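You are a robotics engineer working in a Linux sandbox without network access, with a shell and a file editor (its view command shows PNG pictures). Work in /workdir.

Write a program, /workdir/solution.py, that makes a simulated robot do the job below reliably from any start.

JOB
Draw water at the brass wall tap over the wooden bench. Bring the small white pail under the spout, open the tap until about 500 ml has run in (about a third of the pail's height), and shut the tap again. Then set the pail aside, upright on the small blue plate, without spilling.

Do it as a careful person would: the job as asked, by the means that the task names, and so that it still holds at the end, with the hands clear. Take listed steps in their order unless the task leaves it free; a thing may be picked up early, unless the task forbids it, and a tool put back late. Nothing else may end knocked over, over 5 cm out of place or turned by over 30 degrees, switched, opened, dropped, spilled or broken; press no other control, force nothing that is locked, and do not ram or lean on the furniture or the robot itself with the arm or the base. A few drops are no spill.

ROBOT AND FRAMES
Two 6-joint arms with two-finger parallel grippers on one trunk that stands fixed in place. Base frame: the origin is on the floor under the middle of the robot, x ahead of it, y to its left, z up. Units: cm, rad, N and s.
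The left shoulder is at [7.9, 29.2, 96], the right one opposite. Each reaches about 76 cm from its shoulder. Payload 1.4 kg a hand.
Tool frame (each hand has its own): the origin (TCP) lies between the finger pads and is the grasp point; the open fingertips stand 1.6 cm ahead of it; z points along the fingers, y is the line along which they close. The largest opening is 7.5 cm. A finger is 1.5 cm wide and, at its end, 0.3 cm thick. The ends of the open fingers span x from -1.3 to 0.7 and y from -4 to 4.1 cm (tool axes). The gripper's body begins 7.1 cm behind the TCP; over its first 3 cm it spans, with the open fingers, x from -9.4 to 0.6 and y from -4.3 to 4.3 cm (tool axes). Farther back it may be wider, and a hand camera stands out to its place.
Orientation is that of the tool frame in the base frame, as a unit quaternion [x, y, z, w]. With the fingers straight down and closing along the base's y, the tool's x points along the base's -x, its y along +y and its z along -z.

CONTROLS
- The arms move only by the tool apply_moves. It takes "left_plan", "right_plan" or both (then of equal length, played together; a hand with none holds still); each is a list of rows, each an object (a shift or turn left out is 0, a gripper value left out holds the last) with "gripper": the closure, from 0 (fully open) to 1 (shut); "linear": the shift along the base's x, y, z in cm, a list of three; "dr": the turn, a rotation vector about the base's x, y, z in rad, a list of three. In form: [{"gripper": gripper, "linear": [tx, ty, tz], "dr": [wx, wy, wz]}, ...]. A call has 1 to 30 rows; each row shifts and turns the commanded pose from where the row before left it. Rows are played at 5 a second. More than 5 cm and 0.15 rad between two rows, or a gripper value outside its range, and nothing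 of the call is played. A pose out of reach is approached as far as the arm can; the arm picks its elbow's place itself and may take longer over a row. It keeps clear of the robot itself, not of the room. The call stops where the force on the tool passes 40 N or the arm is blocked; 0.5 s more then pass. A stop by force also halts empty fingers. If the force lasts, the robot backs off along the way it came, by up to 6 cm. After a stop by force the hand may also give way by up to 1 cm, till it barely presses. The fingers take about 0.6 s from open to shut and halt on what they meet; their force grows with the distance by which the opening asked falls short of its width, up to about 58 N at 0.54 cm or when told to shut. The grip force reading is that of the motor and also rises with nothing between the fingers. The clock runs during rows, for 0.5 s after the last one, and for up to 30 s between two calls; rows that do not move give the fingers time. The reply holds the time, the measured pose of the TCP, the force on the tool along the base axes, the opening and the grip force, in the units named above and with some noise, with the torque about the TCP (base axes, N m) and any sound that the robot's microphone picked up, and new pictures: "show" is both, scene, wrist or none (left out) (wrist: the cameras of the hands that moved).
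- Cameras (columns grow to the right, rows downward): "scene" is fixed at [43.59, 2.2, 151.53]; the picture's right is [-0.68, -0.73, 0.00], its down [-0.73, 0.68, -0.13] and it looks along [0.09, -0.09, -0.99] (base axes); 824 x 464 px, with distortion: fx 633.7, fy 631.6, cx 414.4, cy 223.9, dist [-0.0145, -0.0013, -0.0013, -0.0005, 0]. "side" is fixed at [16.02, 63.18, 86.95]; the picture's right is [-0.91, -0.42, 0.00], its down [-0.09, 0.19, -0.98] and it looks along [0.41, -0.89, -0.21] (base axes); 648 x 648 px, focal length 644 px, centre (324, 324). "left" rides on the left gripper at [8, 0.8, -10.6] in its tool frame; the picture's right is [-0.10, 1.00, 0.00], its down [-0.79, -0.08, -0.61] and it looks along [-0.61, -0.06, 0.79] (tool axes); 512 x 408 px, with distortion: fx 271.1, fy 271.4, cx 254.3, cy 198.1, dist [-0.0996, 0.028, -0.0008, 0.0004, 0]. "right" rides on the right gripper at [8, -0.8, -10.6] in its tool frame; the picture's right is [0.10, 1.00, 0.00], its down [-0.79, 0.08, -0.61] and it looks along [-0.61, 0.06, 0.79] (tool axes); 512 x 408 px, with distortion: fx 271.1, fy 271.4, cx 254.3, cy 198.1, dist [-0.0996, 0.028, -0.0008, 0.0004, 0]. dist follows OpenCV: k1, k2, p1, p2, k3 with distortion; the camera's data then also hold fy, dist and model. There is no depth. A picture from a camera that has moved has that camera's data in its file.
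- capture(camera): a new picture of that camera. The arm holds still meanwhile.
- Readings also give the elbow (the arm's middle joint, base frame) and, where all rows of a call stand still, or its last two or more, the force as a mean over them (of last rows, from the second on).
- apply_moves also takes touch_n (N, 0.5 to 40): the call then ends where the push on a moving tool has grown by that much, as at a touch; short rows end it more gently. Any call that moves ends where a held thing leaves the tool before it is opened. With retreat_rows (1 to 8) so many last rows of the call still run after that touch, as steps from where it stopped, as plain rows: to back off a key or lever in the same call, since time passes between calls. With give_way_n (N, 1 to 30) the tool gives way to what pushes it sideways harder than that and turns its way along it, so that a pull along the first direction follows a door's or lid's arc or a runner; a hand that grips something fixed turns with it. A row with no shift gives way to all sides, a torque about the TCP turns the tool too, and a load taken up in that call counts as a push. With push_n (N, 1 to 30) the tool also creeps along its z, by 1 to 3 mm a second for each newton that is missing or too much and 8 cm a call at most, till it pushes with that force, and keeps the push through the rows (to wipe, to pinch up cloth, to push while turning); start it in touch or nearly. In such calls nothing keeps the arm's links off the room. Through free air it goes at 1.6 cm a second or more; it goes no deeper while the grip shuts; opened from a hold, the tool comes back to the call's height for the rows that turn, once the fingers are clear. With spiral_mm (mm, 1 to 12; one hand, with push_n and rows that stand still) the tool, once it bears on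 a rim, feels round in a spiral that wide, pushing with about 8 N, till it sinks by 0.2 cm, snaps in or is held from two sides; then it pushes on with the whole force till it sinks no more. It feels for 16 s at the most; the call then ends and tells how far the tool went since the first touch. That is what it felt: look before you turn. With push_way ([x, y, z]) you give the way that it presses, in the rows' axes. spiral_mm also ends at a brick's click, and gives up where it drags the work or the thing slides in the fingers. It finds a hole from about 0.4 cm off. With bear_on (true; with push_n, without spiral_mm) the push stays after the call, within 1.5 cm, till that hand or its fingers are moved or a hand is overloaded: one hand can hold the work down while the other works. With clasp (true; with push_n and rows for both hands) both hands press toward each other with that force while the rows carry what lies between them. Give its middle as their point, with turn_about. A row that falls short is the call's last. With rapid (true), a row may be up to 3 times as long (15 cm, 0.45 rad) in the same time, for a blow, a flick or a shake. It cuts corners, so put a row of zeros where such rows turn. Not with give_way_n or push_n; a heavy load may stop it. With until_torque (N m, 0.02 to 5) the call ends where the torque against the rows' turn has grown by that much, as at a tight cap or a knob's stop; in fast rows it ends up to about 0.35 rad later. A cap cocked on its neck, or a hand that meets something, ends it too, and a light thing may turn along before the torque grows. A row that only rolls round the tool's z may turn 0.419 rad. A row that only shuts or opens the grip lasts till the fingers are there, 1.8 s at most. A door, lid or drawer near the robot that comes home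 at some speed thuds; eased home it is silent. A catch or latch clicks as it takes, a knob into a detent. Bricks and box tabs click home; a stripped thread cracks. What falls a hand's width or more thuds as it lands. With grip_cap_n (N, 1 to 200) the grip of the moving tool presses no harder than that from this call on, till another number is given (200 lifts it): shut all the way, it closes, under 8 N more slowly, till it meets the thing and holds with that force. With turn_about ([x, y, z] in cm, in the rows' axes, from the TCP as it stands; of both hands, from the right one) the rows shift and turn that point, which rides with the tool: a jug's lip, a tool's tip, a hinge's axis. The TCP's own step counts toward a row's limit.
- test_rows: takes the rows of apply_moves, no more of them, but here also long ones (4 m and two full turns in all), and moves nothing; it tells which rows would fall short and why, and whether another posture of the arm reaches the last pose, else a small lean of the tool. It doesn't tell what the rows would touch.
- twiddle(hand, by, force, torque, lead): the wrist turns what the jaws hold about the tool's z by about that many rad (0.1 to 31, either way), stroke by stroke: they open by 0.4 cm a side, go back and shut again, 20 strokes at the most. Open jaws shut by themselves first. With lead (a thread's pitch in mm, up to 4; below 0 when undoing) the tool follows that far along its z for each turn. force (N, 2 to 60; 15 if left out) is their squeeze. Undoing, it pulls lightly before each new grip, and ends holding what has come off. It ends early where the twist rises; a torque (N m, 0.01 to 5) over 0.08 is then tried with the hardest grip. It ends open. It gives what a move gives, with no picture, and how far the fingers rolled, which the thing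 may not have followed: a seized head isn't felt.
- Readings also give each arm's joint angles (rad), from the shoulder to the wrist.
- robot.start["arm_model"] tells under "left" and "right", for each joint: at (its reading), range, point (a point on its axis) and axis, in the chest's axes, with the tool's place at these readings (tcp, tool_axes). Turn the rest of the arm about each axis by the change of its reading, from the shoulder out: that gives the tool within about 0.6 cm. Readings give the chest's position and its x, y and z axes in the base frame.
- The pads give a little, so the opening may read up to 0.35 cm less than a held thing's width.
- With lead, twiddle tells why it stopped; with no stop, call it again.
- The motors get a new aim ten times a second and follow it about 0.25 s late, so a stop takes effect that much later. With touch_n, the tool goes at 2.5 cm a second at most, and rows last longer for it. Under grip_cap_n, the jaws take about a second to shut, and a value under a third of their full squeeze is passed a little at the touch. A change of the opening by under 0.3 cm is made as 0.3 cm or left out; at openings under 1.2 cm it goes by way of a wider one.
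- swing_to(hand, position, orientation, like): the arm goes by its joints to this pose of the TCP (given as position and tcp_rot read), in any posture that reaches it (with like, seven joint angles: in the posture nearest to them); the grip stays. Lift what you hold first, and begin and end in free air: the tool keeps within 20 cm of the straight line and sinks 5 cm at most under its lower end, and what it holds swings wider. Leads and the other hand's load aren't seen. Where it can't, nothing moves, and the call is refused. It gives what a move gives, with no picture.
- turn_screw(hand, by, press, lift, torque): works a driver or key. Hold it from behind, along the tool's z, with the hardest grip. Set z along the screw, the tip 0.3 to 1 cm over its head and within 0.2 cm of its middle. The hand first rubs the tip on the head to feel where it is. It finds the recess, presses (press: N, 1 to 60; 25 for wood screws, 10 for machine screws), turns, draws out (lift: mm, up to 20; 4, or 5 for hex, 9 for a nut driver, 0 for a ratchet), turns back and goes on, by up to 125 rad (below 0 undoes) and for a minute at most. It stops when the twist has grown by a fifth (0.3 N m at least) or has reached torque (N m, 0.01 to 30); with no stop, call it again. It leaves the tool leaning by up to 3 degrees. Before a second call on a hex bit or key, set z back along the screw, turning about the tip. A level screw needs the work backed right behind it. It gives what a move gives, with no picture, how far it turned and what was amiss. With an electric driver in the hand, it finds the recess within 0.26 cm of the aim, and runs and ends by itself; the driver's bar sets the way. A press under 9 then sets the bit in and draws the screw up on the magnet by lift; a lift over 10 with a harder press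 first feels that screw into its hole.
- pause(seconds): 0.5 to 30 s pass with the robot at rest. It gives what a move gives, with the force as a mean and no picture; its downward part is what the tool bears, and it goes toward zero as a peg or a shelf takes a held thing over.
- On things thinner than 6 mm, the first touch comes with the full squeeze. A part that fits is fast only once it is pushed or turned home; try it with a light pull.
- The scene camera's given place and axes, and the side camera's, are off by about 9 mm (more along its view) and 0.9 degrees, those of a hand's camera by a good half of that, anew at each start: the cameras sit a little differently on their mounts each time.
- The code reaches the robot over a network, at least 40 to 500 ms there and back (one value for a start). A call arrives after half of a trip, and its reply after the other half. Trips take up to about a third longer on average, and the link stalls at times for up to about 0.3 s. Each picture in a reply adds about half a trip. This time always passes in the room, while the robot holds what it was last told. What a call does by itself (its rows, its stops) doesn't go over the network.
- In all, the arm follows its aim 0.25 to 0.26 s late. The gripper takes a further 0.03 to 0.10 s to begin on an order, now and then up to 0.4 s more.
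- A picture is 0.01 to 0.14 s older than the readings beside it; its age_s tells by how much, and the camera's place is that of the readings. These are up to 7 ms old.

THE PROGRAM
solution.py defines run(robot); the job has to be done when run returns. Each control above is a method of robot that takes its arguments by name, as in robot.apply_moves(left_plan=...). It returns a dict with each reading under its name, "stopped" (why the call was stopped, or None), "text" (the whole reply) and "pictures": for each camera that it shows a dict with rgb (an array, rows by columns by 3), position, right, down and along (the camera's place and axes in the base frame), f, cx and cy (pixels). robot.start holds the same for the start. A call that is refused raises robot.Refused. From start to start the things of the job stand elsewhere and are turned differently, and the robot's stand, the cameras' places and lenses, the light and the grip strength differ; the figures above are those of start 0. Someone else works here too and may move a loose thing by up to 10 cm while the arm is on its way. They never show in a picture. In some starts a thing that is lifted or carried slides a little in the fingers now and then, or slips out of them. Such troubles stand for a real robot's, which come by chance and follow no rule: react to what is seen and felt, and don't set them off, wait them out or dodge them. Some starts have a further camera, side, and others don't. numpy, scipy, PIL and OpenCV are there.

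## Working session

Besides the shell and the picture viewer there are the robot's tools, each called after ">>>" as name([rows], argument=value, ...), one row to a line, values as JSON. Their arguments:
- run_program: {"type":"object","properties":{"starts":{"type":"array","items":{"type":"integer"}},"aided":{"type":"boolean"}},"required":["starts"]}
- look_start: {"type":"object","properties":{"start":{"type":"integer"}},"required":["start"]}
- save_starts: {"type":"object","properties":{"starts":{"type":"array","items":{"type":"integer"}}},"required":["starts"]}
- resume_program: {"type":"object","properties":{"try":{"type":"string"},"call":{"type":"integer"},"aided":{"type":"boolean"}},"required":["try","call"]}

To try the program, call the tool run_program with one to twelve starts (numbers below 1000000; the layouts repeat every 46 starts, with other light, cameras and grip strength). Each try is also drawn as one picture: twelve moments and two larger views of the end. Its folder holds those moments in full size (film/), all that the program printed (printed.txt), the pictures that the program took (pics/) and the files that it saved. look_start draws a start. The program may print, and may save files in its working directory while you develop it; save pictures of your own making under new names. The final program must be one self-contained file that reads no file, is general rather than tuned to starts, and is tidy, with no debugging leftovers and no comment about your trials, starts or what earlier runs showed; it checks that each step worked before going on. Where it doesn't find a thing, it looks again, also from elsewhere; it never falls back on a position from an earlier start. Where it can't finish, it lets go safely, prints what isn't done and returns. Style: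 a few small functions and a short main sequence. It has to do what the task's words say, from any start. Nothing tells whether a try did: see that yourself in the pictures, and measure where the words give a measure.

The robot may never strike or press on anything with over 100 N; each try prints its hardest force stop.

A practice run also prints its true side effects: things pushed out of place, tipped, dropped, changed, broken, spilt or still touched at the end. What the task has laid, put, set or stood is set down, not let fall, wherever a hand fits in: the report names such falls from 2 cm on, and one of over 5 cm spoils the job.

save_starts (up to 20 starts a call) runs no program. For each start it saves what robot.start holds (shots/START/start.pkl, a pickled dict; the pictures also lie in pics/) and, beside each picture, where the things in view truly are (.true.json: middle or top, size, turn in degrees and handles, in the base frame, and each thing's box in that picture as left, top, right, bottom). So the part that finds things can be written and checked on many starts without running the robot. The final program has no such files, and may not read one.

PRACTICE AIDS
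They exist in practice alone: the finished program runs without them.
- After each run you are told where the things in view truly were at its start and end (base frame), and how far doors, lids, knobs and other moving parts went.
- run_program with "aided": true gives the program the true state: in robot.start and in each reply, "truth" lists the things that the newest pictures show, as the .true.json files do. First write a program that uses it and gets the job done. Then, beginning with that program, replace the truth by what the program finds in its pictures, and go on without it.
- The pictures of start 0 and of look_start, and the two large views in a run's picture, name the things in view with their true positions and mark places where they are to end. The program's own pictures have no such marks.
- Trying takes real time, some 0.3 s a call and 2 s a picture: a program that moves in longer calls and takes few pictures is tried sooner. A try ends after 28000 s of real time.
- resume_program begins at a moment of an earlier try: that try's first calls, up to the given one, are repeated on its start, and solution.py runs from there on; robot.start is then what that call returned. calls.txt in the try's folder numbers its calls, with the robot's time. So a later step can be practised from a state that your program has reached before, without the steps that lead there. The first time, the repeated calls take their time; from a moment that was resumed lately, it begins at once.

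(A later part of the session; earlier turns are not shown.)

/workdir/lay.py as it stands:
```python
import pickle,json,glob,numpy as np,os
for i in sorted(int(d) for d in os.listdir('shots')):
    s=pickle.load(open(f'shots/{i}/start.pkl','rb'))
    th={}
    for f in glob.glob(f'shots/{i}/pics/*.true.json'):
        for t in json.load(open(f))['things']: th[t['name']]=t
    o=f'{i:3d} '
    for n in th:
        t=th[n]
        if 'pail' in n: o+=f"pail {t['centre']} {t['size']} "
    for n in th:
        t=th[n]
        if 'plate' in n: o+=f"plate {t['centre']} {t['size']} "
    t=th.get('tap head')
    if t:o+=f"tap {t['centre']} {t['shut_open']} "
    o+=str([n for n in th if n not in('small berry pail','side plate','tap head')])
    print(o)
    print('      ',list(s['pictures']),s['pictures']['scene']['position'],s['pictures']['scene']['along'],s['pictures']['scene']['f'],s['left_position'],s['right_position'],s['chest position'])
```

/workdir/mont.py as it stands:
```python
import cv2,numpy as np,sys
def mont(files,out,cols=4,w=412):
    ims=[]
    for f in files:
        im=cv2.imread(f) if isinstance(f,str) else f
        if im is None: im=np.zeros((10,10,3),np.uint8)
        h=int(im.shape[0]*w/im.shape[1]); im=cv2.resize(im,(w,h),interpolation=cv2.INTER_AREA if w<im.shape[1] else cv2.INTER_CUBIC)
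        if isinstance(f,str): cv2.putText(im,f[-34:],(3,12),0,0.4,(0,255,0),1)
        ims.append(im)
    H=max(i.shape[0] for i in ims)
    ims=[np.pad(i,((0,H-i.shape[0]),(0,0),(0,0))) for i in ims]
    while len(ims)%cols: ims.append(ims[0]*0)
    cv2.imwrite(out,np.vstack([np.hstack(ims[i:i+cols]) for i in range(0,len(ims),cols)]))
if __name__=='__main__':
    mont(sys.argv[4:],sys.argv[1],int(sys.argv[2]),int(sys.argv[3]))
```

View /workdir/v/sd0.png

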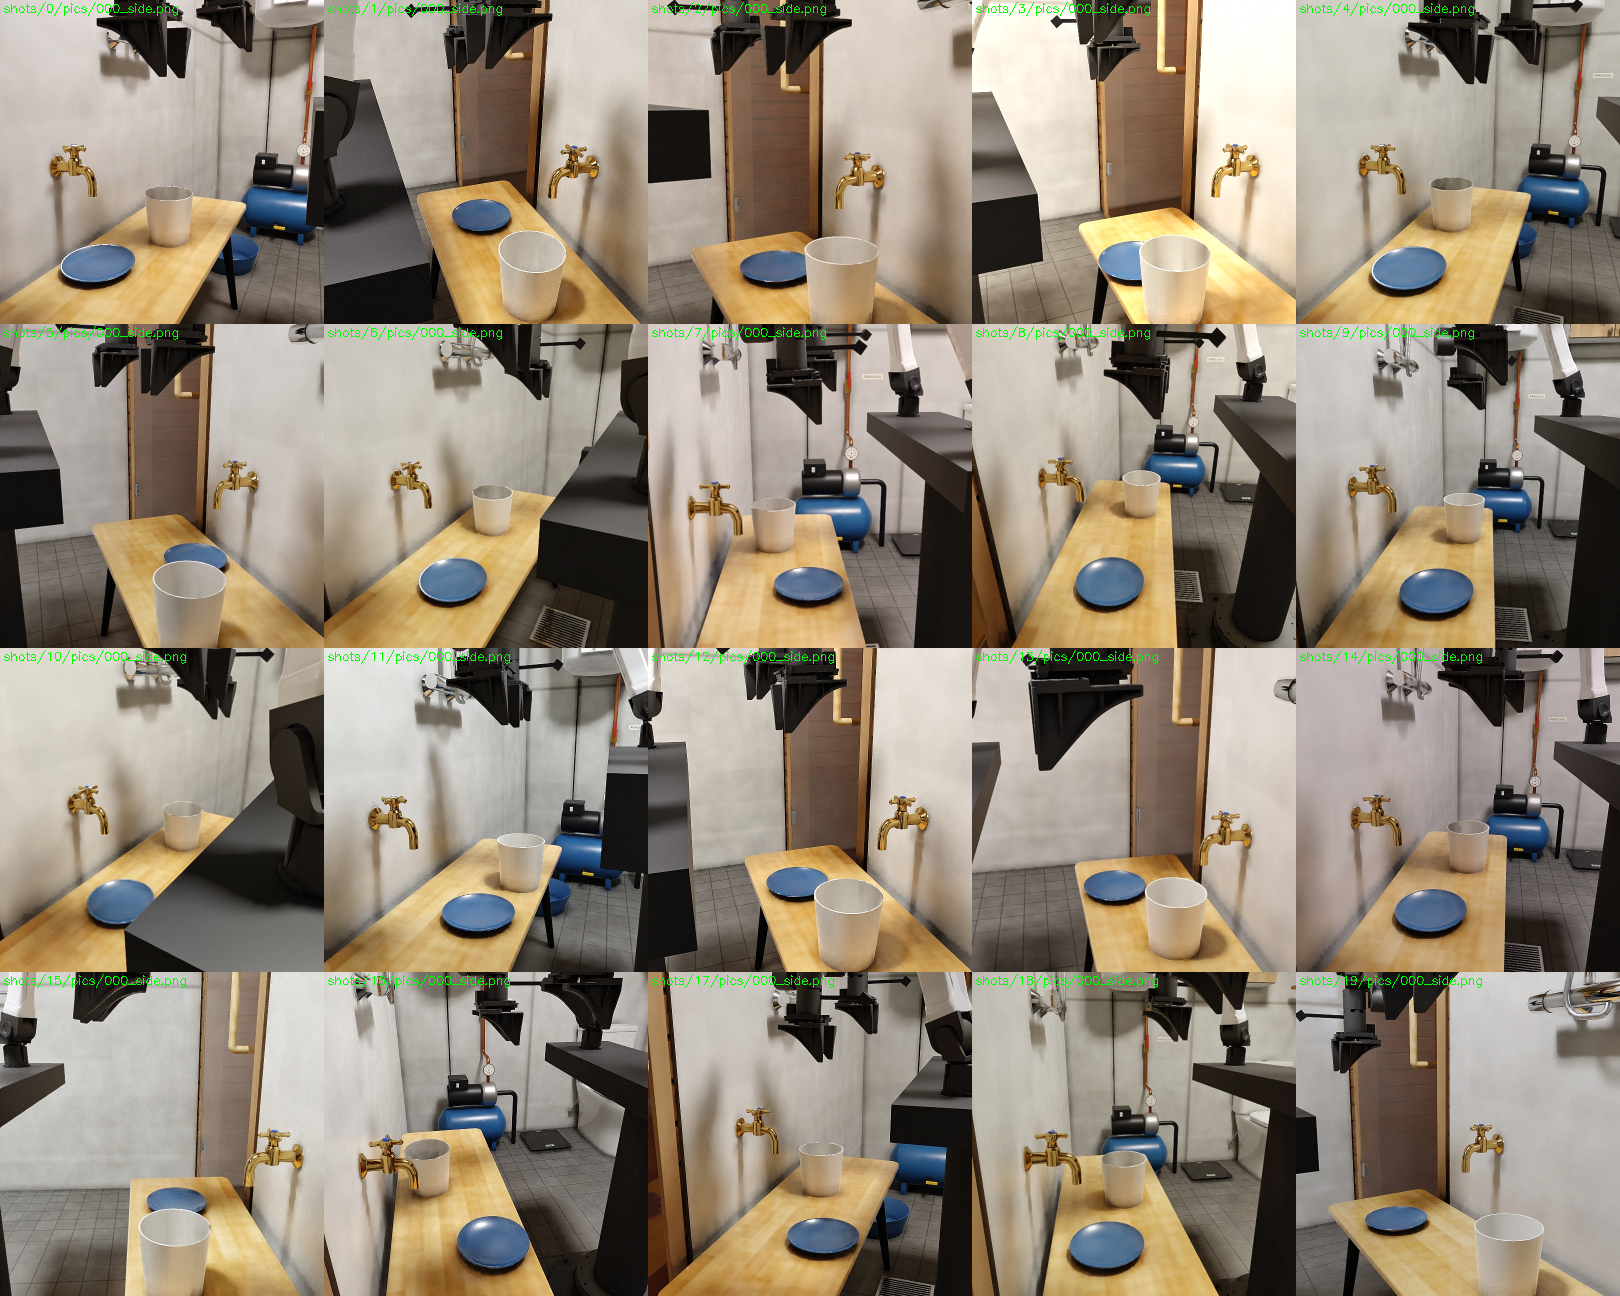

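View /workdir/v/r0.png

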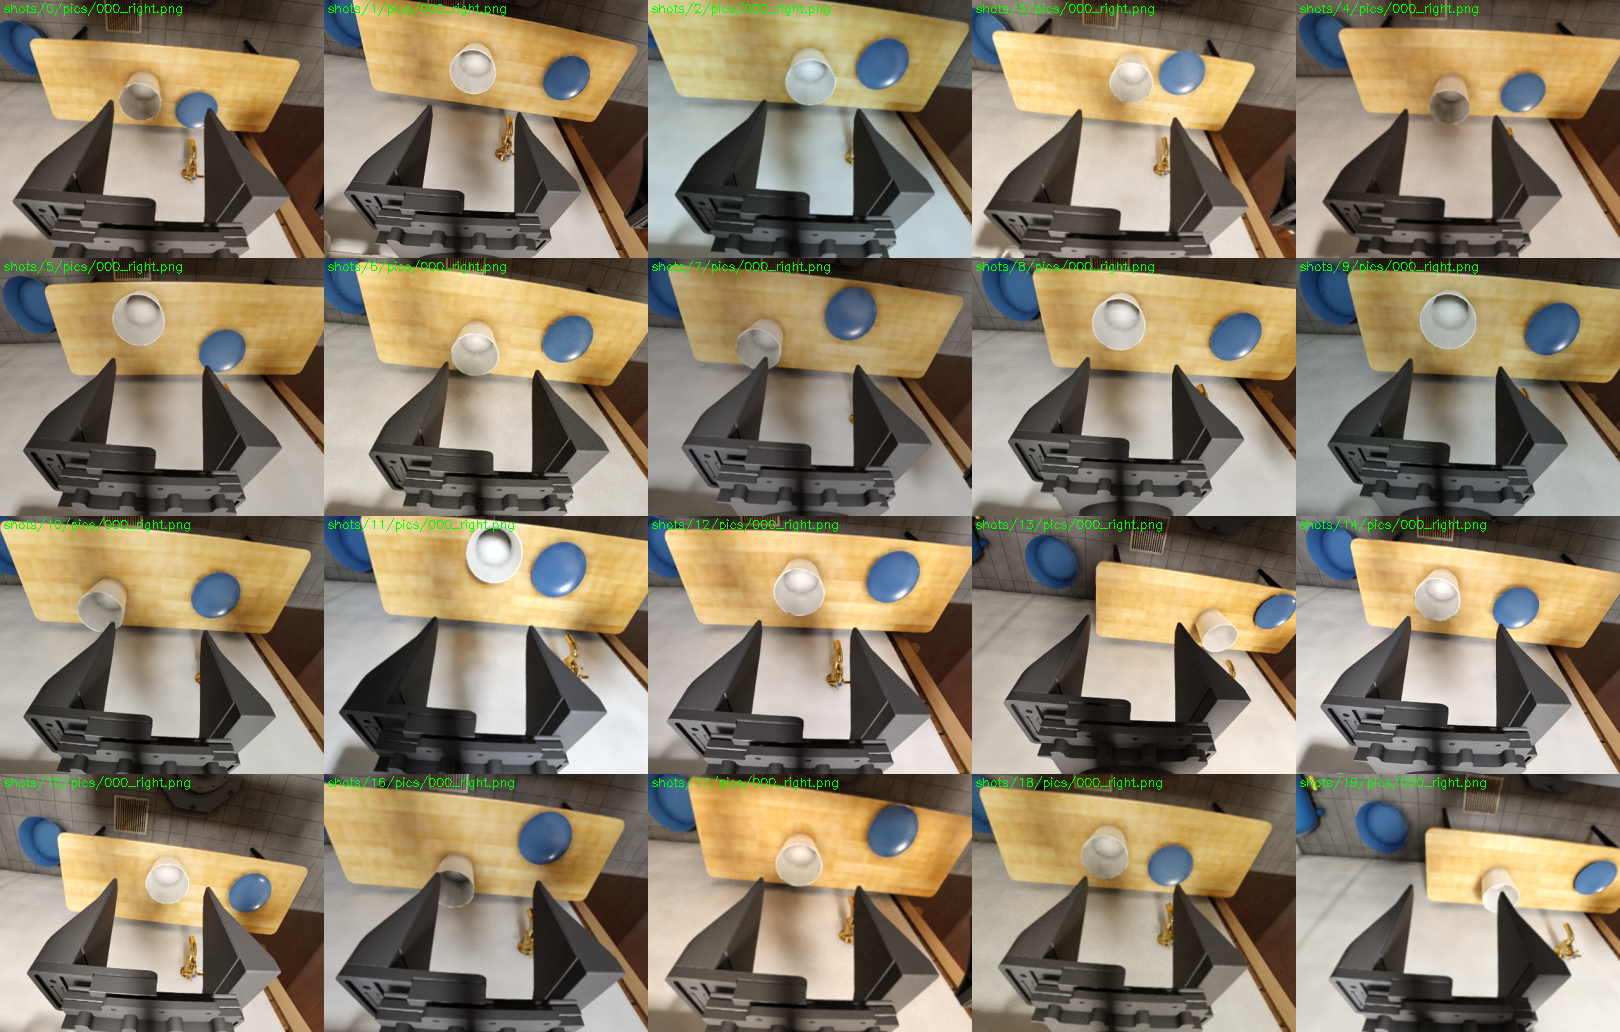

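```bash
cd /workdir; cat > z1.py <<'E'
import cv2,json,numpy as np
from mont import mont
ims=[]
for i,c in [(7,'side'),(15,'side'),(18,'side'),(2,'side'),(4,'scene'),(12,'scene'),(7,'scene'),(18,'scene')]:
    th={t['name']:t for t in json.load(open(f'shots/{i}/pics/000_{c}.true.json'))['things']}
    im=cv2.imread(f'shots/{i}/pics/000_{c}.png')
    if 'tap head' in th and 'box' in th['tap head']:
        b=th['tap head']['box']; cx,cy=(b[0]+b[2])//2,(b[1]+b[3])//2
    else: cx,cy=545,340
    if c=='side': cy+=40
    im=np.pad(im,((100,100),(100,100),(0,0)))
    r=80 if c=='side' else 60
    ims.append(im[cy+100-r:cy+100+r,cx+100-r:cx+100+r])
mont(ims,'v/z.png',4,400)
E
python3 z1.py
```

```text
(no output)
```

View /workdir/v/z.png

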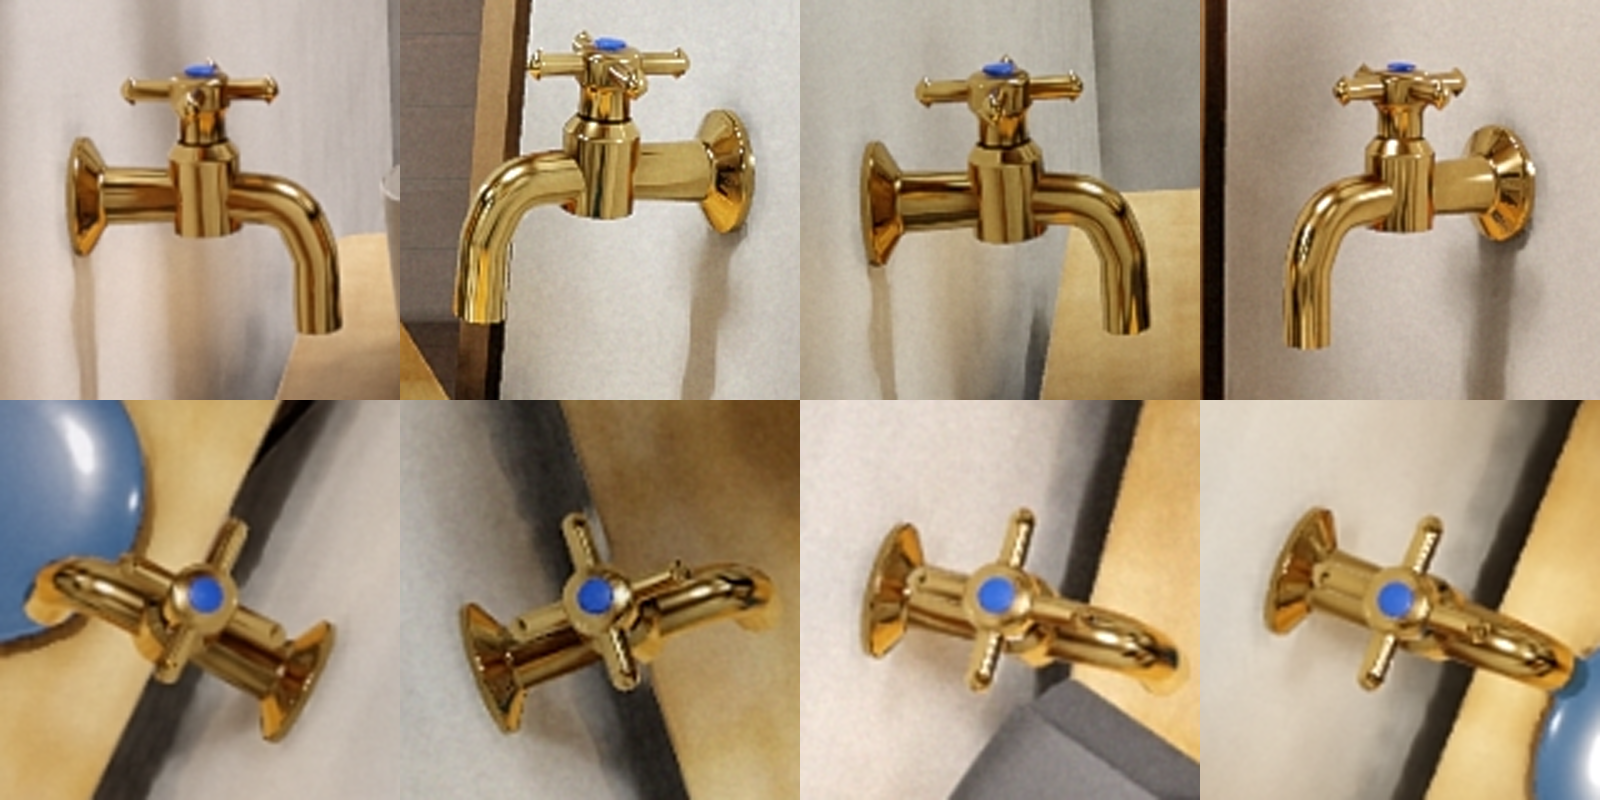

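>>> save_starts(starts=[40,41,42,43,44,45,46,47,48,1000,1001,1002,20003,20004,300005,300006,999990,999991])

```text
shots/40: start.pkl, pics/000_scene.true.json, pics/000_right.true.json, pics/000_left.true.json, pics/000_side.true.json
shots/41: start.pkl, pics/000_scene.true.json, pics/000_right.true.json, pics/000_left.true.json, pics/000_side.true.json
shots/42: start.pkl, pics/000_scene.true.json, pics/000_right.true.json, pics/000_left.true.json, pics/000_side.true.json
shots/43: start.pkl, pics/000_scene.true.json, pics/000_right.true.json, pics/000_left.true.json, pics/000_side.true.json
shots/44: start.pkl, pics/000_scene.true.json, pics/000_right.true.json, pics/000_left.true.json, pics/000_side.true.json
shots/45: start.pkl, pics/000_scene.true.json, pics/000_right.true.json, pics/000_left.true.json, pics/000_side.true.json
shots/46: start.pkl, pics/000_scene.true.json, pics/000_right.true.json, pics/000_left.true.json, pics/000_side.true.json
shots/47: start.pkl, pics/000_scene.true.json, pics/000_right.true.json, pics/000_left.true.json, pics/000_side.true.json
shots/48: start.pkl, pics/000_scene.true.json, pics/000_right.true.json, pics/000_left.true.json, pics/000_side.true.json
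shots/1000: start.pkl, pics/000_scene.true.json, pics/000_right.true.json, pics/000_left.true.json, pics/000_side.true.json
shots/1001: start.pkl, pics/000_scene.true.json, pics/000_right.true.json, pics/000_left.true.json, pics/000_side.true.json
shots/1002: start.pkl, pics/000_scene.true.json, pics/000_right.true.json, pics/000_left.true.json, pics/000_side.true.json
shots/20003: start.pkl, pics/000_scene.true.json, pics/000_right.true.json, pics/000_left.true.json, pics/000_side.true.json
shots/20004: start.pkl, pics/000_scene.true.json, pics/000_right.true.json, pics/000_left.true.json, pics/000_side.true.json
shots/300005: start.pkl, pics/000_scene.true.json, pics/000_right.true.json, pics/000_left.true.json, pics/000_side.true.json
shots/300006: start.pkl, pics/000_scene.true.json, pics/000_right.true.json, pics/000_left.true.json, pics/000_side.true.json
shots/999990: start.pkl, pics/000_scene.true.json, pics/000_right.true.json, pics/000_left.true.json, pics/000_side.true.json
shots/999991: start.pkl, pics/000_scene.true.json, pics/000_right.true.json, pics/000_left.true.json, pics/000_side.true.json
```

```bash
cd /workdir; python3 lay.py | tail -36 | cut -c1-200; cat > geo.py <<'E'
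import pickle,json,glob,numpy as np,cv2
def load(i):
    s=pickle.load(open(f'shots/{i}/start.pkl','rb'))
    th={}
    for f in glob.glob(f'shots/{i}/pics/*.true.json'):
        for t in json.load(open(f))['things']: th[t['name']]=t
    return s,th
def ray(p,u,v):
    K=np.array([[p['f'],0,p['cx']],[0,p.get('fy',p['f']),p['cy']],[0,0,1.]])
    x,y=cv2.undistortPoints(np.array([[[u,v]]],float),K,np.array(p.get('dist',np.zeros(5)),float))[0,0]
    return x*np.array(p['right'])+y*np.array(p['down'])+np.array(p['along'])
if __name__=='__main__':
  for i,pts in [(7,dict(cap=(200,70),armF=(278,92),armB=(122,90),outL=(297,330),outR=(342,330),flT=(80,137),flB=(80,254),bodyB=(203,236),hubT=(200,76),neckL=(182,120),neckR=(226,120),hubL=(170,90),hubR=(233,90),armtop=(250,83),armbot=(250,100))),
              (18,dict(cap=(199,68),armF=(280,91),armB=(116,91),outL=(303,331),outR=(350,331),flT=(72,142),flB=(72,266),bodyB=(203,243)))]:
    s,th=load(i); p=s['pictures']['side']
    b=[t for t in json.load(open(f'shots/{i}/pics/000_side.true.json'))['things'] if t['name']=='tap head'][0]['box']
    cx,cy=(b[0]+b[2])//2,(b[1]+b[3])//2+40
    T=np.array(th['tap head']['centre']); print(i,p['position'],p['along'],T,b)
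    r={}
    for k,(u,v) in pts.items():
        d=ray(p,cx-80+u/2.5,cy-80+v/2.5); t=(T[1]-p['position'][1])/d[1]; r[k]=p['position']+t*d
    for k in r: print(k,np.round(r[k]-T,2),np.round(r[k]-r['cap'],2))
E
python3 geo.py
```

```text
 40 pail [49.7, -22.3, 52.0] [14.0, 14.0, 14.0] plate [40.2, 1.3, 46.2] [18.0, 17.1, 2.4] ['shower flow control']
       ['scene', 'right', 'left', 'side'] [ 57.71 -20.   152.85] [-0.1175  0.169  -0.9786] 568.9 [26.15, 8.21, 98.91] [29.2, -16.16, 97.48] [-0.0, -0.01, 96.01]
 41 pail [54.5, -32.8, 52.0] [14.0, 14.0, 14.0] plate [53.7, 9.9, 46.2] [18.0, 17.1, 2.4] tap [69.1, 0.0, 73.5] [0.0, 85.0] ['shower flow control']
       ['scene', 'right', 'left', 'side'] [ 30.59 -22.43 157.07] [ 0.322   0.2215 -0.9204] 633.7 [37.18, 13.53, 90.01] [34.57, -19.15, 93.28] [-0.01, -0.01, 96.01]
 42 pail [42.6, -17.0, 52.0] [14.0, 14.0, 14.0] plate [53.2, 17.7, 46.2] [18.0, 17.1, 2.4] tap [64.1, 5.0, 73.5] [0.0, 85.0] ['shower flow control', 'shower heat control']
       ['scene', 'right', 'left', 'side'] [  9.43  -8.06 148.51] [ 0.4913  0.1402 -0.8597] 541.3 [34.86, 18.75, 96.14] [37.03, -13.7, 92.72] [-0.0, -0.01, 95.99]
 43 pail [38.6, -12.0, 52.0] [14.0, 14.0, 14.0] plate [46.3, 11.4, 46.2] [18.0, 17.1, 2.4] tap [64.1, 0.0, 73.5] [0.0, 85.0] []
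       ['scene', 'right', 'left', 'side'] [ 54.88  -7.56 152.83] [-0.1623  0.0572 -0.9851] 628.0 [37.1, 13.64, 92.24] [30.13, -14.4, 97.08] [0.0, 0.01, 95.99]
 44 pail [59.0, -7.3, 52.0] [14.0, 14.0, 14.0] plate [53.0, 14.1, 46.2] [18.0, 17.1, 2.4] tap [69.1, 5.0, 73.5] [0.0, 85.0] ['shower flow control']
       ['scene', 'right', 'left', 'side'] [ 21.82   1.16 147.11] [ 0.4317  0.1002 -0.8964] 538.0 [37.51, 22.46, 91.45] [37.55, -12.08, 90.73] [-0.0, 0.0, 96.0]
 45 pail [32.1, -33.0, 52.0] [14.0, 14.0, 14.0] plate [41.2, -4.1, 46.2] [18.0, 17.1, 2.4] tap [59.1, 0.0, 73.5] [0.0, 85.0] ['shower flow control', 'shower heat control']
       ['scene', 'right', 'left', 'side'] [ 20.7   -3.48 156.54] [ 0.2186 -0.0929 -0.9714] 588.8 [32.76, 6.06, 91.39] [32.56, -22.25, 99.81] [-0.01, 0.0, 95.99]
 46 pail [51.9, -19.0, 52.0] [14.0, 14.0, 14.0] plate [60.9, 3.4, 46.2] [18.0, 17.1, 2.4] tap [69.1, 0.0, 73.5] [0.0, 85.0] ['shower flow control']
       ['scene', 'right', 'left', 'side'] [ 60.66 -23.26 150.09] [-0.1146  0.2419 -0.9635] 549.1 [32.22, 8.82, 90.56] [28.79, -16.6, 100.4] [0.01, -0.01, 96.0]
 47 pail [42.1, -13.6, 52.0] [14.0, 14.0, 14.0] plate [43.0, 21.5, 46.2] [18.0, 17.1, 2.4] tap [59.1, 0.0, 73.5] [0.0, 85.0] ['shower flow control', 'shower heat control']
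       ['scene', 'right', 'left', 'side'] [ 51.97  24.22 153.26] [-0.0707 -0.2329 -0.9699] 633.7 [28.97, 16.73, 99.98] [30.15, -14.35, 99.28] [-0.0, -0.0, 96.01]
 48 pail [45.6, -20.1, 52.0] [14.0, 14.0, 14.0] plate [42.6, 4.6, 46.2] [18.0, 17.1, 2.4] tap [59.1, -5.0, 73.5] [0.0, 85.0] ['shower flow control']
       ['scene', 'right', 'left', 'side'] [ 42.28  -2.14 153.46] [ 0.0029 -0.0798 -0.9968] 633.7 [31.52, 10.43, 96.18] [33.1, -21.37, 96.91] [-0.0, -0.01, 96.0]
1000 pail [50.3, -22.6, 52.0] [14.0, 14.0, 14.0] plate [47.9, -0.6, 46.2] [18.0, 17.1, 2.4] tap [64.1, -5.0, 73.5] [0.0, 85.0] ['shower flow control']
       ['scene', 'right', 'left', 'side'] [ 52.72   3.59 150.53] [-0.1265 -0.1471 -0.981 ] 633.7 [37.28, 13.08, 91.67] [29.26, -16.0, 99.41] [0.0, -0.0, 96.0]
1001 pail [48.2, -22.9, 52.0] [14.0, 14.0, 14.0] plate [38.8, 18.9, 46.2] [18.0, 17.1, 2.4] tap [64.1, 0.0, 73.5] [0.0, 85.0] ['shower flow control']
       ['scene', 'right', 'left', 'side'] [  7.   -11.3  152.21] [ 0.4546  0.148  -0.8783] 517.1 [35.43, 17.56, 92.49] [30.99, -12.11, 98.76] [-0.0, 0.01, 96.03]
1002 pail [34.9, -33.6, 52.0] [14.0, 14.0, 14.0] plate [47.3, -3.5, 46.2] [18.0, 17.1, 2.4] tap [59.1, 0.0, 73.5] [0.0, 85.0] ['shower flow control', 'shower heat control']
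       ['scene', 'right', 'left', 'side'] [ 11.16 -12.74 153.96] [ 0.4167  0.0295 -0.9086] 579.6 [32.0, 9.56, 94.69] [33.52, -20.66, 98.06] [0.0, -0.03, 96.01]
20003 pail [54.0, -23.2, 52.0] [14.0, 14.0, 14.0] plate [41.8, 12.5, 46.2] [18.0, 17.1, 2.4] ['shower heat control']
       ['scene', 'right', 'left', 'side'] [ 17.57 -27.19 158.94] [ 0.2968  0.3008 -0.9063] 613.5 [26.22, 7.92, 98.42] [25.43, -47.4, 97.27] [0.01, -0.01, 96.0]
20004 pail [49.7, -22.3, 52.0] [14.0, 14.0, 14.0] plate [40.2, 1.3, 46.2] [18.0, 17.1, 2.4] tap [64.1, 0.0, 73.5] [0.0, 85.0] ['shower flow control', 'shower heat control']
       ['scene', 'right', 'left', 'side'] [ 20.41  12.12 150.19] [ 0.2884 -0.2181 -0.9324] 533.4 [36.85, 14.15, 90.14] [32.61, -22.17, 96.54] [-0.01, 0.01, 96.0]
300005 pail [54.0, -23.2, 52.0] [14.0, 14.0, 14.0] plate [41.8, 12.5, 46.2] [18.0, 17.1, 2.4] tap [64.1, 0.0, 73.5] [0.0, 85.0] ['shower heat control']
       ['scene', 'right', 'left', 'side'] [ 11.83 -28.91 156.8 ] [ 0.3672  0.32   -0.8734] 604.9 [31.84, 10.18, 97.74] [25.39, -47.35, 95.69] [0.0, -0.0, 96.0]
300006 pail [49.7, -22.3, 52.0] [14.0, 14.0, 14.0] plate [40.2, 1.3, 46.2] [18.0, 17.1, 2.4] tap [64.1, 0.0, 73.5] [0.0, 85.0] ['shower flow control', 'shower heat control']
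       ['scene', 'right', 'left', 'side'] [ 57.05 -13.65 153.59] [-0.0898  0.1503 -0.9845] 514.4 [32.56, 6.63, 93.88] [35.97, -16.16, 95.37] [0.01, 0.0, 96.01]
999990 pail [42.6, -17.0, 52.0] [14.0, 14.0, 14.0] plate [53.2, 17.7, 46.2] [18.0, 17.1, 2.4] tap [64.1, 5.0, 73.5] [0.0, 85.0] ['shower flow control']
       ['scene', 'right', 'left', 'side'] [ 50.3  -18.9  152.37] [-0.0795  0.2426 -0.9669] 536.9 [38.54, 21.7, 90.13] [31.7, -10.67, 95.95] [0.02, 0.02, 96.0]
999991 pail [38.6, -12.0, 52.0] [14.0, 14.0, 14.0] plate [46.3, 11.4, 46.2] [18.0, 17.1, 2.4] tap [64.1, 0.0, 73.5] [0.0, 85.0] ['shower flow control']
       ['scene', 'right', 'left', 'side'] [  8.39  -8.12 185.47] [ 0.3414  0.1095 -0.9335] 633.7 [31.2, 11.97, 97.87] [30.13, -14.4, 97.32] [0.01, 0.0, 96.01]
7 [ 40.72 104.64  99.98] [-0.0379 -0.9677 -0.2492] [59.1  5.  73.5] [101, 313, 165, 346]
cap [-0.41  0.    1.87] [0. 0. 0.]
armF [-3.91  0.    0.79] [-3.5   0.   -1.08]
armB [3.19 0.   0.96] [ 3.6   0.   -0.91]
outL [ -4.28   0.   -10.83] [ -3.88   0.   -12.7 ]
outR [ -6.4    0.   -10.86] [ -5.99   0.   -12.73]
flT [ 5.24  0.   -1.25] [ 5.65  0.   -3.12]
flB [ 5.62  0.   -6.92] [ 6.02  0.   -8.79]
bodyB [-0.12  0.   -6.11] [ 0.28  0.   -7.98]
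hubT [-0.39  0.    1.59] [ 0.02  0.   -0.28]
neckL [ 0.54  0.   -0.49] [ 0.95  0.   -2.36]
neckR [-1.47  0.   -0.51] [-1.06  0.   -2.38]
hubL [1.01 0.   0.94] [ 1.42  0.   -0.93]
hubR [-1.86  0.    0.91] [-1.45  0.   -0.96]
armtop [-2.65  0.    1.23] [-2.24  0.   -0.64]
armbot [-2.61  0.    0.43] [-2.21  0.   -1.44]
18 [55.69 71.28 93.71] [-0.1419 -0.9497 -0.2793] [64.1  5.  73.5] [125, 314, 193, 350]
cap [-0.35  0.    2.03] [0. 0. 0.]
armF [-3.7   0.    0.85] [-3.35  0.   -1.18]
armB [3.17 0.   1.15] [ 3.52  0.   -0.88]
outL [ -4.05   0.   -10.58] [ -3.7    0.   -12.61]
outR [ -6.16   0.   -10.73] [ -5.81   0.   -12.75]
flT [ 5.19  0.   -1.05] [ 5.54  0.   -3.08]
flB [ 5.73  0.   -6.77] [ 6.08  0.   -8.8 ]
bodyB [ 0.06  0.   -6.03] [ 0.41  0.   -8.05]
```

```bash
cd /workdir; cat > kin.py <<'E'
import numpy as np,pickle
from scipy.spatial.transform import Rotation as Rot
from scipy.optimize import least_squares
def fk(m,q,full=False):
    R=np.eye(3);t=np.zeros(3);pts=[]
    for a,p,q0,qi in zip(m['axis'],m['point'],m['at'],q):
        a=np.array(a);p=np.array(p); pts.append(R@p+t+[0,0,96])
        Rj=Rot.from_rotvec(a*(qi-q0)).as_matrix()
        t=R@(p-Rj@p)+t; R=R@Rj
    P=R@np.array(m['tcp'])+t+[0,0,96]; A=R@np.array(m['tool_axes']).T
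    return (P,A,pts) if full else (P,A)
def tool(heading,tilt,roll=0):
    base=np.diag([-1.,1,-1])
    return (Rot.from_euler('z',heading,degrees=True)*Rot.from_euler('y',-tilt,degrees=True)).as_matrix()@base@Rot.from_euler('z',roll,degrees=True).as_matrix()
def ik(m,P,A,q0=None):
    idx=[0,1,3,4,5,6]; rg=np.array(m['range'])[idx]
    q=np.array(m['at'] if q0 is None else q0,float)
    def f(x):
        q[idx]=x; p,a=fk(m,q); return np.r_[p-P,30*Rot.from_matrix(a@A.T).as_rotvec()]
    r=least_squares(f,np.clip(q[idx],rg[:,0]+1e-3,rg[:,1]-1e-3),bounds=(rg[:,0],rg[:,1]))
    q[idx]=r.x; return q,np.linalg.norm(r.fun)
if __name__=='__main__':
    s=pickle.load(open('shots/0/start.pkl','rb')); M=s['arm_model']
    np.set_printoptions(precision=2,suppress=True,linewidth=150)
    m=M['right']
    for e in (0.035,0.2,0.4,0.6,0.8,1.0):
        q=np.array(m['at']);q[3]=e; P,A,pts=fk(m,q,True); print(e,np.linalg.norm(pts[4]-pts[1]))
    for side in('right','left'):
      for T in [(69.1,5),(69.1,0),(64.1,5),(64.1,-5),(59.1,5),(59.1,-5)]:
        for tilt in (45,60,70,80,90):
            o=f'{side} {T} tilt {tilt}: '
            for h in ((0,15,30,45,60) if side=='right' else (-45,-30,-15,0,15,30)):
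                P=np.array([T[0]-3*np.cos(np.radians(h)),T[1]-3*np.sin(np.radians(h)),74.4])
                q,e=ik(M[side],P,tool(h,tilt)); o+=f' h{h}: {"%.2f"%q[3] if e<0.05 else "X%.1f"%e}'
            print(o)
E
python3 kin.py
```

```text
0.035 51.35486196234979
0.2 51.61513225264699
0.4 51.46016415853312
0.6 50.79131042586908
0.8 49.615264639151754
1.0 47.943797592061095
right (69.1, 5) tilt 45:  h0: X3.2 h15: X1.8 h30: X1.4 h45: X2.0 h60: X3.4
right (69.1, 5) tilt 60:  h0: 0.34 h15: 0.81 h30: 0.89 h45: 0.79 h60: X0.3
right (69.1, 5) tilt 70:  h0: 0.77 h15: 1.03 h30: 1.09 h45: 1.01 h60: 0.71
right (69.1, 5) tilt 80:  h0: 0.87 h15: 1.11 h30: 1.17 h45: 1.09 h60: 0.82
right (69.1, 5) tilt 90:  h0: 0.82 h15: 1.08 h30: 1.15 h45: 1.06 h60: 0.76
right (69.1, 0) tilt 45:  h0: X0.9 h15: 0.46 h30: 0.53 h45: X0.3 h60: X2.1
right (69.1, 0) tilt 60:  h0: 0.92 h15: 1.10 h30: 1.12 h45: 1.01 h60: 0.67
right (69.1, 0) tilt 70:  h0: 1.10 h15: 1.25 h30: 1.28 h45: 1.18 h60: 0.91
right (69.1, 0) tilt 80:  h0: 1.16 h15: 1.31 h30: 1.34 h45: 1.24 h60: 0.99
right (69.1, 0) tilt 90:  h0: 1.12 h15: 1.29 h30: 1.31 h45: 1.20 h60: 0.93
right (64.1, 5) tilt 45:  h0: 0.35 h15: 0.79 h30: 0.88 h45: 0.82 h60: 0.49
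right (64.1, 5) tilt 60:  h0: 1.03 h15: 1.23 h30: 1.30 h45: 1.25 h60: 1.07
right (64.1, 5) tilt 70:  h0: 1.18 h15: 1.37 h30: 1.43 h45: 1.38 h60: 1.22
right (64.1, 5) tilt 80:  h0: 1.24 h15: 1.42 h30: 1.48 h45: 1.43 h60: 1.27
right (64.1, 5) tilt 90:  h0: 1.19 h15: 1.38 h30: 1.45 h45: 1.40 h60: 1.22
right (64.1, -5) tilt 45:  h0: 1.19 h15: 1.30 h30: 1.30 h45: 1.21 h60: 0.99
right (64.1, -5) tilt 60:  h0: 1.49 h15: 1.59 h30: 1.60 h45: 1.51 h60: 1.31
right (64.1, -5) tilt 70:  h0: 1.60 h15: 1.70 h30: 1.70 h45: 1.61 h60: 1.42
right (64.1, -5) tilt 80:  h0: 1.63 h15: 1.73 h30: 1.74 h45: 1.65 h60: 1.46
right (64.1, -5) tilt 90:  h0: 1.59 h15: 1.70 h30: 1.70 h45: 1.60 h60: 1.40
right (59.1, 5) tilt 45:  h0: 1.02 h15: 1.21 h30: 1.28 h45: 1.26 h60: 1.12
right (59.1, 5) tilt 60:  h0: 1.34 h15: 1.51 h30: 1.58 h45: 1.56 h60: 1.43
right (59.1, 5) tilt 70:  h0: 1.45 h15: 1.62 h30: 1.69 h45: 1.66 h60: 1.54
right (59.1, 5) tilt 80:  h0: 1.49 h15: 1.65 h30: 1.72 h45: 1.70 h60: 1.58
right (59.1, 5) tilt 90:  h0: 1.44 h15: 1.62 h30: 1.69 h45: 1.66 h60: 1.53
right (59.1, -5) tilt 45:  h0: 1.51 h15: 1.60 h30: 1.61 h45: 1.55 h60: 1.40
right (59.1, -5) tilt 60:  h0: 1.75 h15: 1.84 h30: 1.86 h45: 1.79 h60: 1.63
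right (59.1, -5) tilt 70:  h0: 1.83 h15: 1.93 h30: 1.95 h45: 1.88 h60: 1.72
right (59.1, -5) tilt 80:  h0: 1.85 h15: 1.95 h30: 1.97 h45: 1.90 h60: 1.75
right (59.1, -5) tilt 90:  h0: 1.80 h15: X1.3 h30: X1.5 h45: X0.5 h60: 1.69
left (69.1, 5) tilt 45:  h-45: 0.66 h-30: 0.85 h-15: 0.86 h0: 0.70 h15: X0.8 h30: X3.4
left (69.1, 5) tilt 60:  h-45: 1.15 h-30: 1.28 h-15: 1.28 h0: 1.17 h15: 0.89 h30: X1.2
left (69.1, 5) tilt 70:  h-45: 1.29 h-30: 1.41 h-15: 1.42 h0: 1.31 h15: 1.07 h30: 0.24
left (69.1, 5) tilt 80:  h-45: 1.34 h-30: 1.46 h-15: 1.47 h0: 1.36 h15: 1.13 h30: 0.62
left (69.1, 5) tilt 90:  h-45: 1.30 h-30: 1.43 h-15: 1.44 h0: 1.32 h15: 1.07 h30: 0.45
left (69.1, 0) tilt 45:  h-45: X0.3 h-30: 0.53 h-15: 0.46 h0: X0.9 h15: X3.0 h30: X5.7
left (69.1, 0) tilt 60:  h-45: 1.01 h-30: 1.12 h-15: 1.10 h0: 0.92 h15: X0.2 h30: X3.7
left (69.1, 0) tilt 70:  h-45: 1.18 h-30: 1.28 h-15: 1.25 h0: 1.10 h15: 0.72 h30: X2.6
left (69.1, 0) tilt 80:  h-45: 1.24 h-30: 1.34 h-15: 1.31 h0: 1.16 h15: 0.82 h30: X1.9
left (69.1, 0) tilt 90:  h-45: 1.20 h-30: 1.31 h-15: 1.29 h0: 1.12 h15: 0.74 h30: X2.3
left (64.1, 5) tilt 45:  h-45: 1.21 h-30: 1.30 h-15: 1.30 h0: 1.19 h15: 0.96 h30: X0.3
left (64.1, 5) tilt 60:  h-45: 1.51 h-30: 1.60 h-15: 1.59 h0: 1.49 h15: 1.28 h30: 0.83
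left (64.1, 5) tilt 70:  h-45: 1.61 h-30: 1.70 h-15: 1.70 h0: 1.60 h15: 1.39 h30: 1.01
left (64.1, 5) tilt 80:  h-45: 1.65 h-30: 1.74 h-15: 1.73 h0: 1.63 h15: 1.43 h30: 1.10
left (64.1, 5) tilt 90:  h-45: 1.60 h-30: 1.70 h-15: 1.69 h0: 1.59 h15: 1.38 h30: 1.03
left (64.1, -5) tilt 45:  h-45: 0.82 h-30: 0.88 h-15: 0.79 h0: 0.35 h15: X2.3 h30: X5.3
left (64.1, -5) tilt 60:  h-45: 1.25 h-30: 1.30 h-15: 1.23 h0: 1.03 h15: 0.43 h30: X3.8
left (64.1, -5) tilt 70:  h-45: 1.38 h-30: 1.43 h-15: 1.37 h0: 1.18 h15: 0.77 h30: X2.8
left (64.1, -5) tilt 80:  h-45: 1.43 h-30: 1.48 h-15: 1.42 h0: 1.23 h15: 0.88 h30: X1.9
left (64.1, -5) tilt 90:  h-45: 1.40 h-30: 1.45 h-15: 1.38 h0: 1.19 h15: 0.79 h30: X2.2
left (59.1, 5) tilt 45:  h-45: 1.55 h-30: 1.62 h-15: 1.60 h0: 1.51 h15: 1.32 h30: 0.98
left (59.1, 5) tilt 60:  h-45: 1.79 h-30: 1.86 h-15: 1.84 h0: 1.75 h15: 1.55 h30: 1.20
left (59.1, 5) tilt 70:  h-45: 1.88 h-30: 1.95 h-15: 1.93 h0: 1.83 h15: 1.64 h30: 1.31
left (59.1, 5) tilt 80:  h-45: 1.90 h-30: 1.97 h-15: 1.95 h0: 1.85 h15: 1.67 h30: 1.38
left (59.1, 5) tilt 90:  h-45: X0.5 h-30: X1.5 h-15: X1.3 h0: 1.80 h15: 1.61 h30: 1.32
left (59.1, -5) tilt 45:  h-45: 1.26 h-30: 1.28 h-15: 1.21 h0: 1.02 h15: 0.55 h30: X2.7
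left (59.1, -5) tilt 60:  h-45: 1.56 h-30: 1.58 h-15: 1.51 h0: 1.34 h15: 0.99 h30: X1.5
left (59.1, -5) tilt 70:  h-45: 1.66 h-30: 1.69 h-15: 1.62 h0: 1.45 h15: 1.14 h30: X0.8
left (59.1, -5) tilt 80:  h-45: 1.70 h-30: 1.72 h-15: 1.65 h0: 1.49 h15: 1.21 h30: 0.44
left (59.1, -5) tilt 90:  h-45: 1.66 h-30: 1.69 h-15: 1.62 h0: 1.44 h15: 1.13 h30: 0.52
```

```bash
cd /workdir; cat > solution.py <<'E'
import numpy as np, json
from scipy.spatial.transform import Rotation as Rot
np.set_printoptions(precision=2,suppress=True,linewidth=170)
def tool(heading,tilt,roll=0):
    base=np.diag([-1.,1,-1])
    return (Rot.from_euler('z',heading,degrees=True)*Rot.from_euler('y',-tilt,degrees=True)).as_matrix()@base@Rot.from_euler('z',roll,degrees=True).as_matrix()
class H:
    def __init__(s,robot,side):
        s.r=robot;s.side=side;s.last=robot.start;s.P,s.A=s.pose()
    def pose(s):
        return np.array(s.last[s.side+'_position']),Rot.from_quat(s.last[s.side+'_tcp_rot']).as_matrix()
    def go(s,P,A=None,step=2.5,rstep=0.1,grip=None,hold=0,**kw):
        A=s.A if A is None else A
        d=np.array(P,float)-s.P; w=Rot.from_matrix(A@s.A.T).as_rotvec()
        n=int(max(1,np.ceil(np.linalg.norm(d)/step),np.ceil(np.linalg.norm(w)/rstep)))
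        rows=[dict(linear=(d/n).tolist(),dr=(w/n).tolist()) for _ in range(n)]+[{'linear':[0,0,0]}]*hold
        if grip is not None: rows=[dict(r,gripper=grip) for r in rows]
        s.last=s.r.apply_moves(**{s.side+'_plan':rows},**kw)
        s.P=np.array(P,float);s.A=A
        p,a=s.pose(); L=s.last
        print(s.side,'t',L['clock'],'cmd',s.P,'err',p-s.P,'rot',np.degrees(Rot.from_matrix(a@A.T).as_rotvec()),'F',L[s.side+'_ft_force'],'M',L[s.side+'_moment'],'w',L[s.side+'_grip_width'],L[s.side+'_finger_force'],L['stopped'])
        return s.last
def run(robot):
    print(robot.start['truth'])
    th={t['name']:t for t in robot.start['truth']} if isinstance(robot.start['truth'],list) else {t['name']:t for t in robot.start['truth']['things']}
    R=H(robot,'right');L=H(robot,'left')
    c=np.array(th['small berry pail']['centre'])
    h=20;tilt=45
    lat=np.array([np.sin(np.radians(h)),-np.cos(np.radians(h)),0])
    A=tool(h,tilt,0)
    g=c+6.6*lat;g[2]=56.5
    r=R.go(g+[0,0,12],A,grip=0.5,show='both');print(r['text'])
    R.go(g+[0,0,5],show='both')
    R.go(g,step=1,show='wrist'); robot.capture(camera='side')
    R.go(g,grip=1,show='wrist')
    R.go(g+[0,0,2.5],step=.5,show='wrist'); robot.capture(camera='side')
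    t=np.array([59.1-7,0,56.5])+6.6*lat
    R.go(t+[0,0,2.5],step=1,show='both'); robot.capture(camera='side')
    R.go(t,step=.5,show='wrist')
    R.go(t,grip=0.5,show='wrist')
    r=R.go(t-8*A[:,2],step=1,show='both'); print(r['text'],r['truth'])
    R.go([45,0,76],tool(0,60),show='wrist')
    R.go([51,0,75],tool(0,60),grip=0.5,show='wrist'); robot.capture(camera='side')
E
```

```text
(no output)
```

>>> run_program(starts=[1], aided=true)

```text
start 1: the program ran to its end; ended at 23 s after 15 calls; force stops 0; side effects: none; picture: runs/004_start1/film.png
truly, at the start (base frame, cm): small berry pail middle [42.1, -13.6, 52.0], turned -152.0 degrees; side plate middle [43.0, 21.5, 46.2], turned -26.0 degrees; shower flow control middle [58.9, -22.5, 104.0], turned to 0.0 degrees (shut 0.0, open 90.0); tap head middle [59.1, 0.0, 73.5], turned to 0.0 degrees (shut 0.0, open 85.0)
truly, at the end (base frame, cm): small berry pail middle [52.6, -9.7, 52.0], turned -118.0 degrees; side plate middle [43.0, 21.5, 46.2], turned -26.0 degrees; tap head middle [59.1, 0.0, 73.5], turned to 0.0 degrees (shut 0.0, open 85.0); dining bench middle [44.0, -5.8, 22.5], turned -90.0 degrees; shower flow control middle [58.9, -22.5, 104.0], turned to 0.0 degrees (shut 0.0, open 90.0)
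truly, parts that move: shower flow control turns from 0 (shut) to 90 (open) degrees: 0 at the start, 0 to 0 on the way, 0 at the end; tap head turns from 0 (shut) to 85 (open) degrees: 0 at the start, 0 to 0 on the way, 0 at the end
8 0.1 None
right t 7.8 cmd [ 44.36 -19.8   56.5 ] err [0.12 0.07 0.26] rot [ 0.02 -0.26 -0.07] F [0.2, -0.1, 3.5] M [0.0, 0.07, -0.06] w 0.0 43.3 None
right t 9.5 cmd [ 44.36 -19.8   59.  ] err [-0.24 -0.07 -0.31] rot [-0.15  0.07 -0.1 ] F [-1.7, 1.5, -5.8] M [-0.02, -0.1, -0.1] w 0.0 43.2 None
right t 13.8 cmd [54.36 -6.2  59.  ] err [ 0.2  -0.09  0.52] rot [ 0.08 -0.77  0.3 ] F [-4.1, -2.6, 3.7] M [0.05, -0.08, 0.08] w 0.0 43.3 None
right t 15.8 cmd [54.36 -6.2  56.5 ] err [ 0.08 -0.11  0.35] rot [-0.16 -0.29  0.35] F [-4.7, -3.1, 5.7] M [-0.02, 0.06, 0.05] w 0.0 43.3 None
right t 16.9 cmd [54.36 -6.2  56.5 ] err [0.25 0.   0.52] rot [ 0.02 -0.26 -0.07] F [-1.2, -1.1, 2.8] M [-0.02, -0.02, 0.08] w 3.8 0.0 None
right t 19.6 cmd [49.04 -8.14 62.16] err [-0.43 -0.14 -0.63] rot [-0.55  0.74  0.28] F [3.2, 0.5, -3.7] M [-0.04, 0.07, 0.1] w 3.8 0.0 None
clock: 19.6
left_position: [35.1, 18.04, 92.61]
left_tcp_rot: [0.002, 1.0, 0.003, 0.002]
left_ft_force: [-0.3, -0.4, 0.5]
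left_moment: [0.01, -0.01, 0.01]
left_grip_width: 7.5
left_finger_force: 0.0
left_joint angles: [0.347, 0.337, 0.0, 1.644, 1.161, 1.578, 0.344]
left_elbow: [16.09, 26.4, 120.9]
right_position: [48.61, -8.28, 61.53]
right_tcp_rot: [-0.164, 0.912, 0.064, 0.37]
right_ft_force: [3.2, 0.5, -3.7]
right_moment: [-0.04, 0.07, 0.1]
right_grip_width: 3.8
right_finger_force: 0.0
right_joint angles: [0.497, 1.189, 0.0, 1.874, -0.686, 1.674, 0.101]
right_elbow: [29.3, -17.31, 105.79]
right joints allow a turn about the tool's z of: [1.92, -2.094]
chest position: [0.01, -0.01, 96.0]
chest axes: [[1.0, 0.0, 0.0], [0.0, 1.0, 0.0], [0.0, 0.0, 1.0]] [{'name': 'small berry pail', 'centre': [52.6, -9.7, 52.0], 'size': [14.0, 14.0, 14.0], 'yaw': -118.0, 'tilt': 0, 'foot_top_z': [45.0, 59.0]}, {'name': 'side plate', 'centre': [43.0, 21.5, 46.2], 'size': [18.0, 17.1, 2.4], 'yaw': -26.0, 'tilt': 0, 'foot_top_z': [45.0, 47.3]}, {'name': 'tap head', 'centre': [59.1, 0.0, 73.5], 'handles': [[59.1, 0.0, 73.8]], 'moves': 'turns', 'axis': [0.0, 0.0, 1.0], 'pivot': [59.1, 0.0, 71.5], 'now': 0.0, 'shut_open': [0.0, 85.0]}, {'name': 'dining bench', 'centre': [44.0, -5.8, 22.5], 'size': [101.2, 35.0, 45.0], 'yaw': -90.0, 'tilt': 0, 'foot_top_z': [0.0, 45.0]}]
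right t 21.7 cmd [45.  0. 76.] err [-0.32 -0.33 -0.85] rot [-0.84  0.92  0.31] F [1.4, 0.5, -1.0] M [0.04, 0.05, 0.09] w 3.8 0.0 None
right t 23.0 cmd [51.  0. 75.] err [-0.09  0.14  0.58] rot [ 0.47 -0.77 -0.13] F [-5.9, -5.4, 4.4] M [0.11, -0.1, -0.09] w 3.8 0.0 None
```

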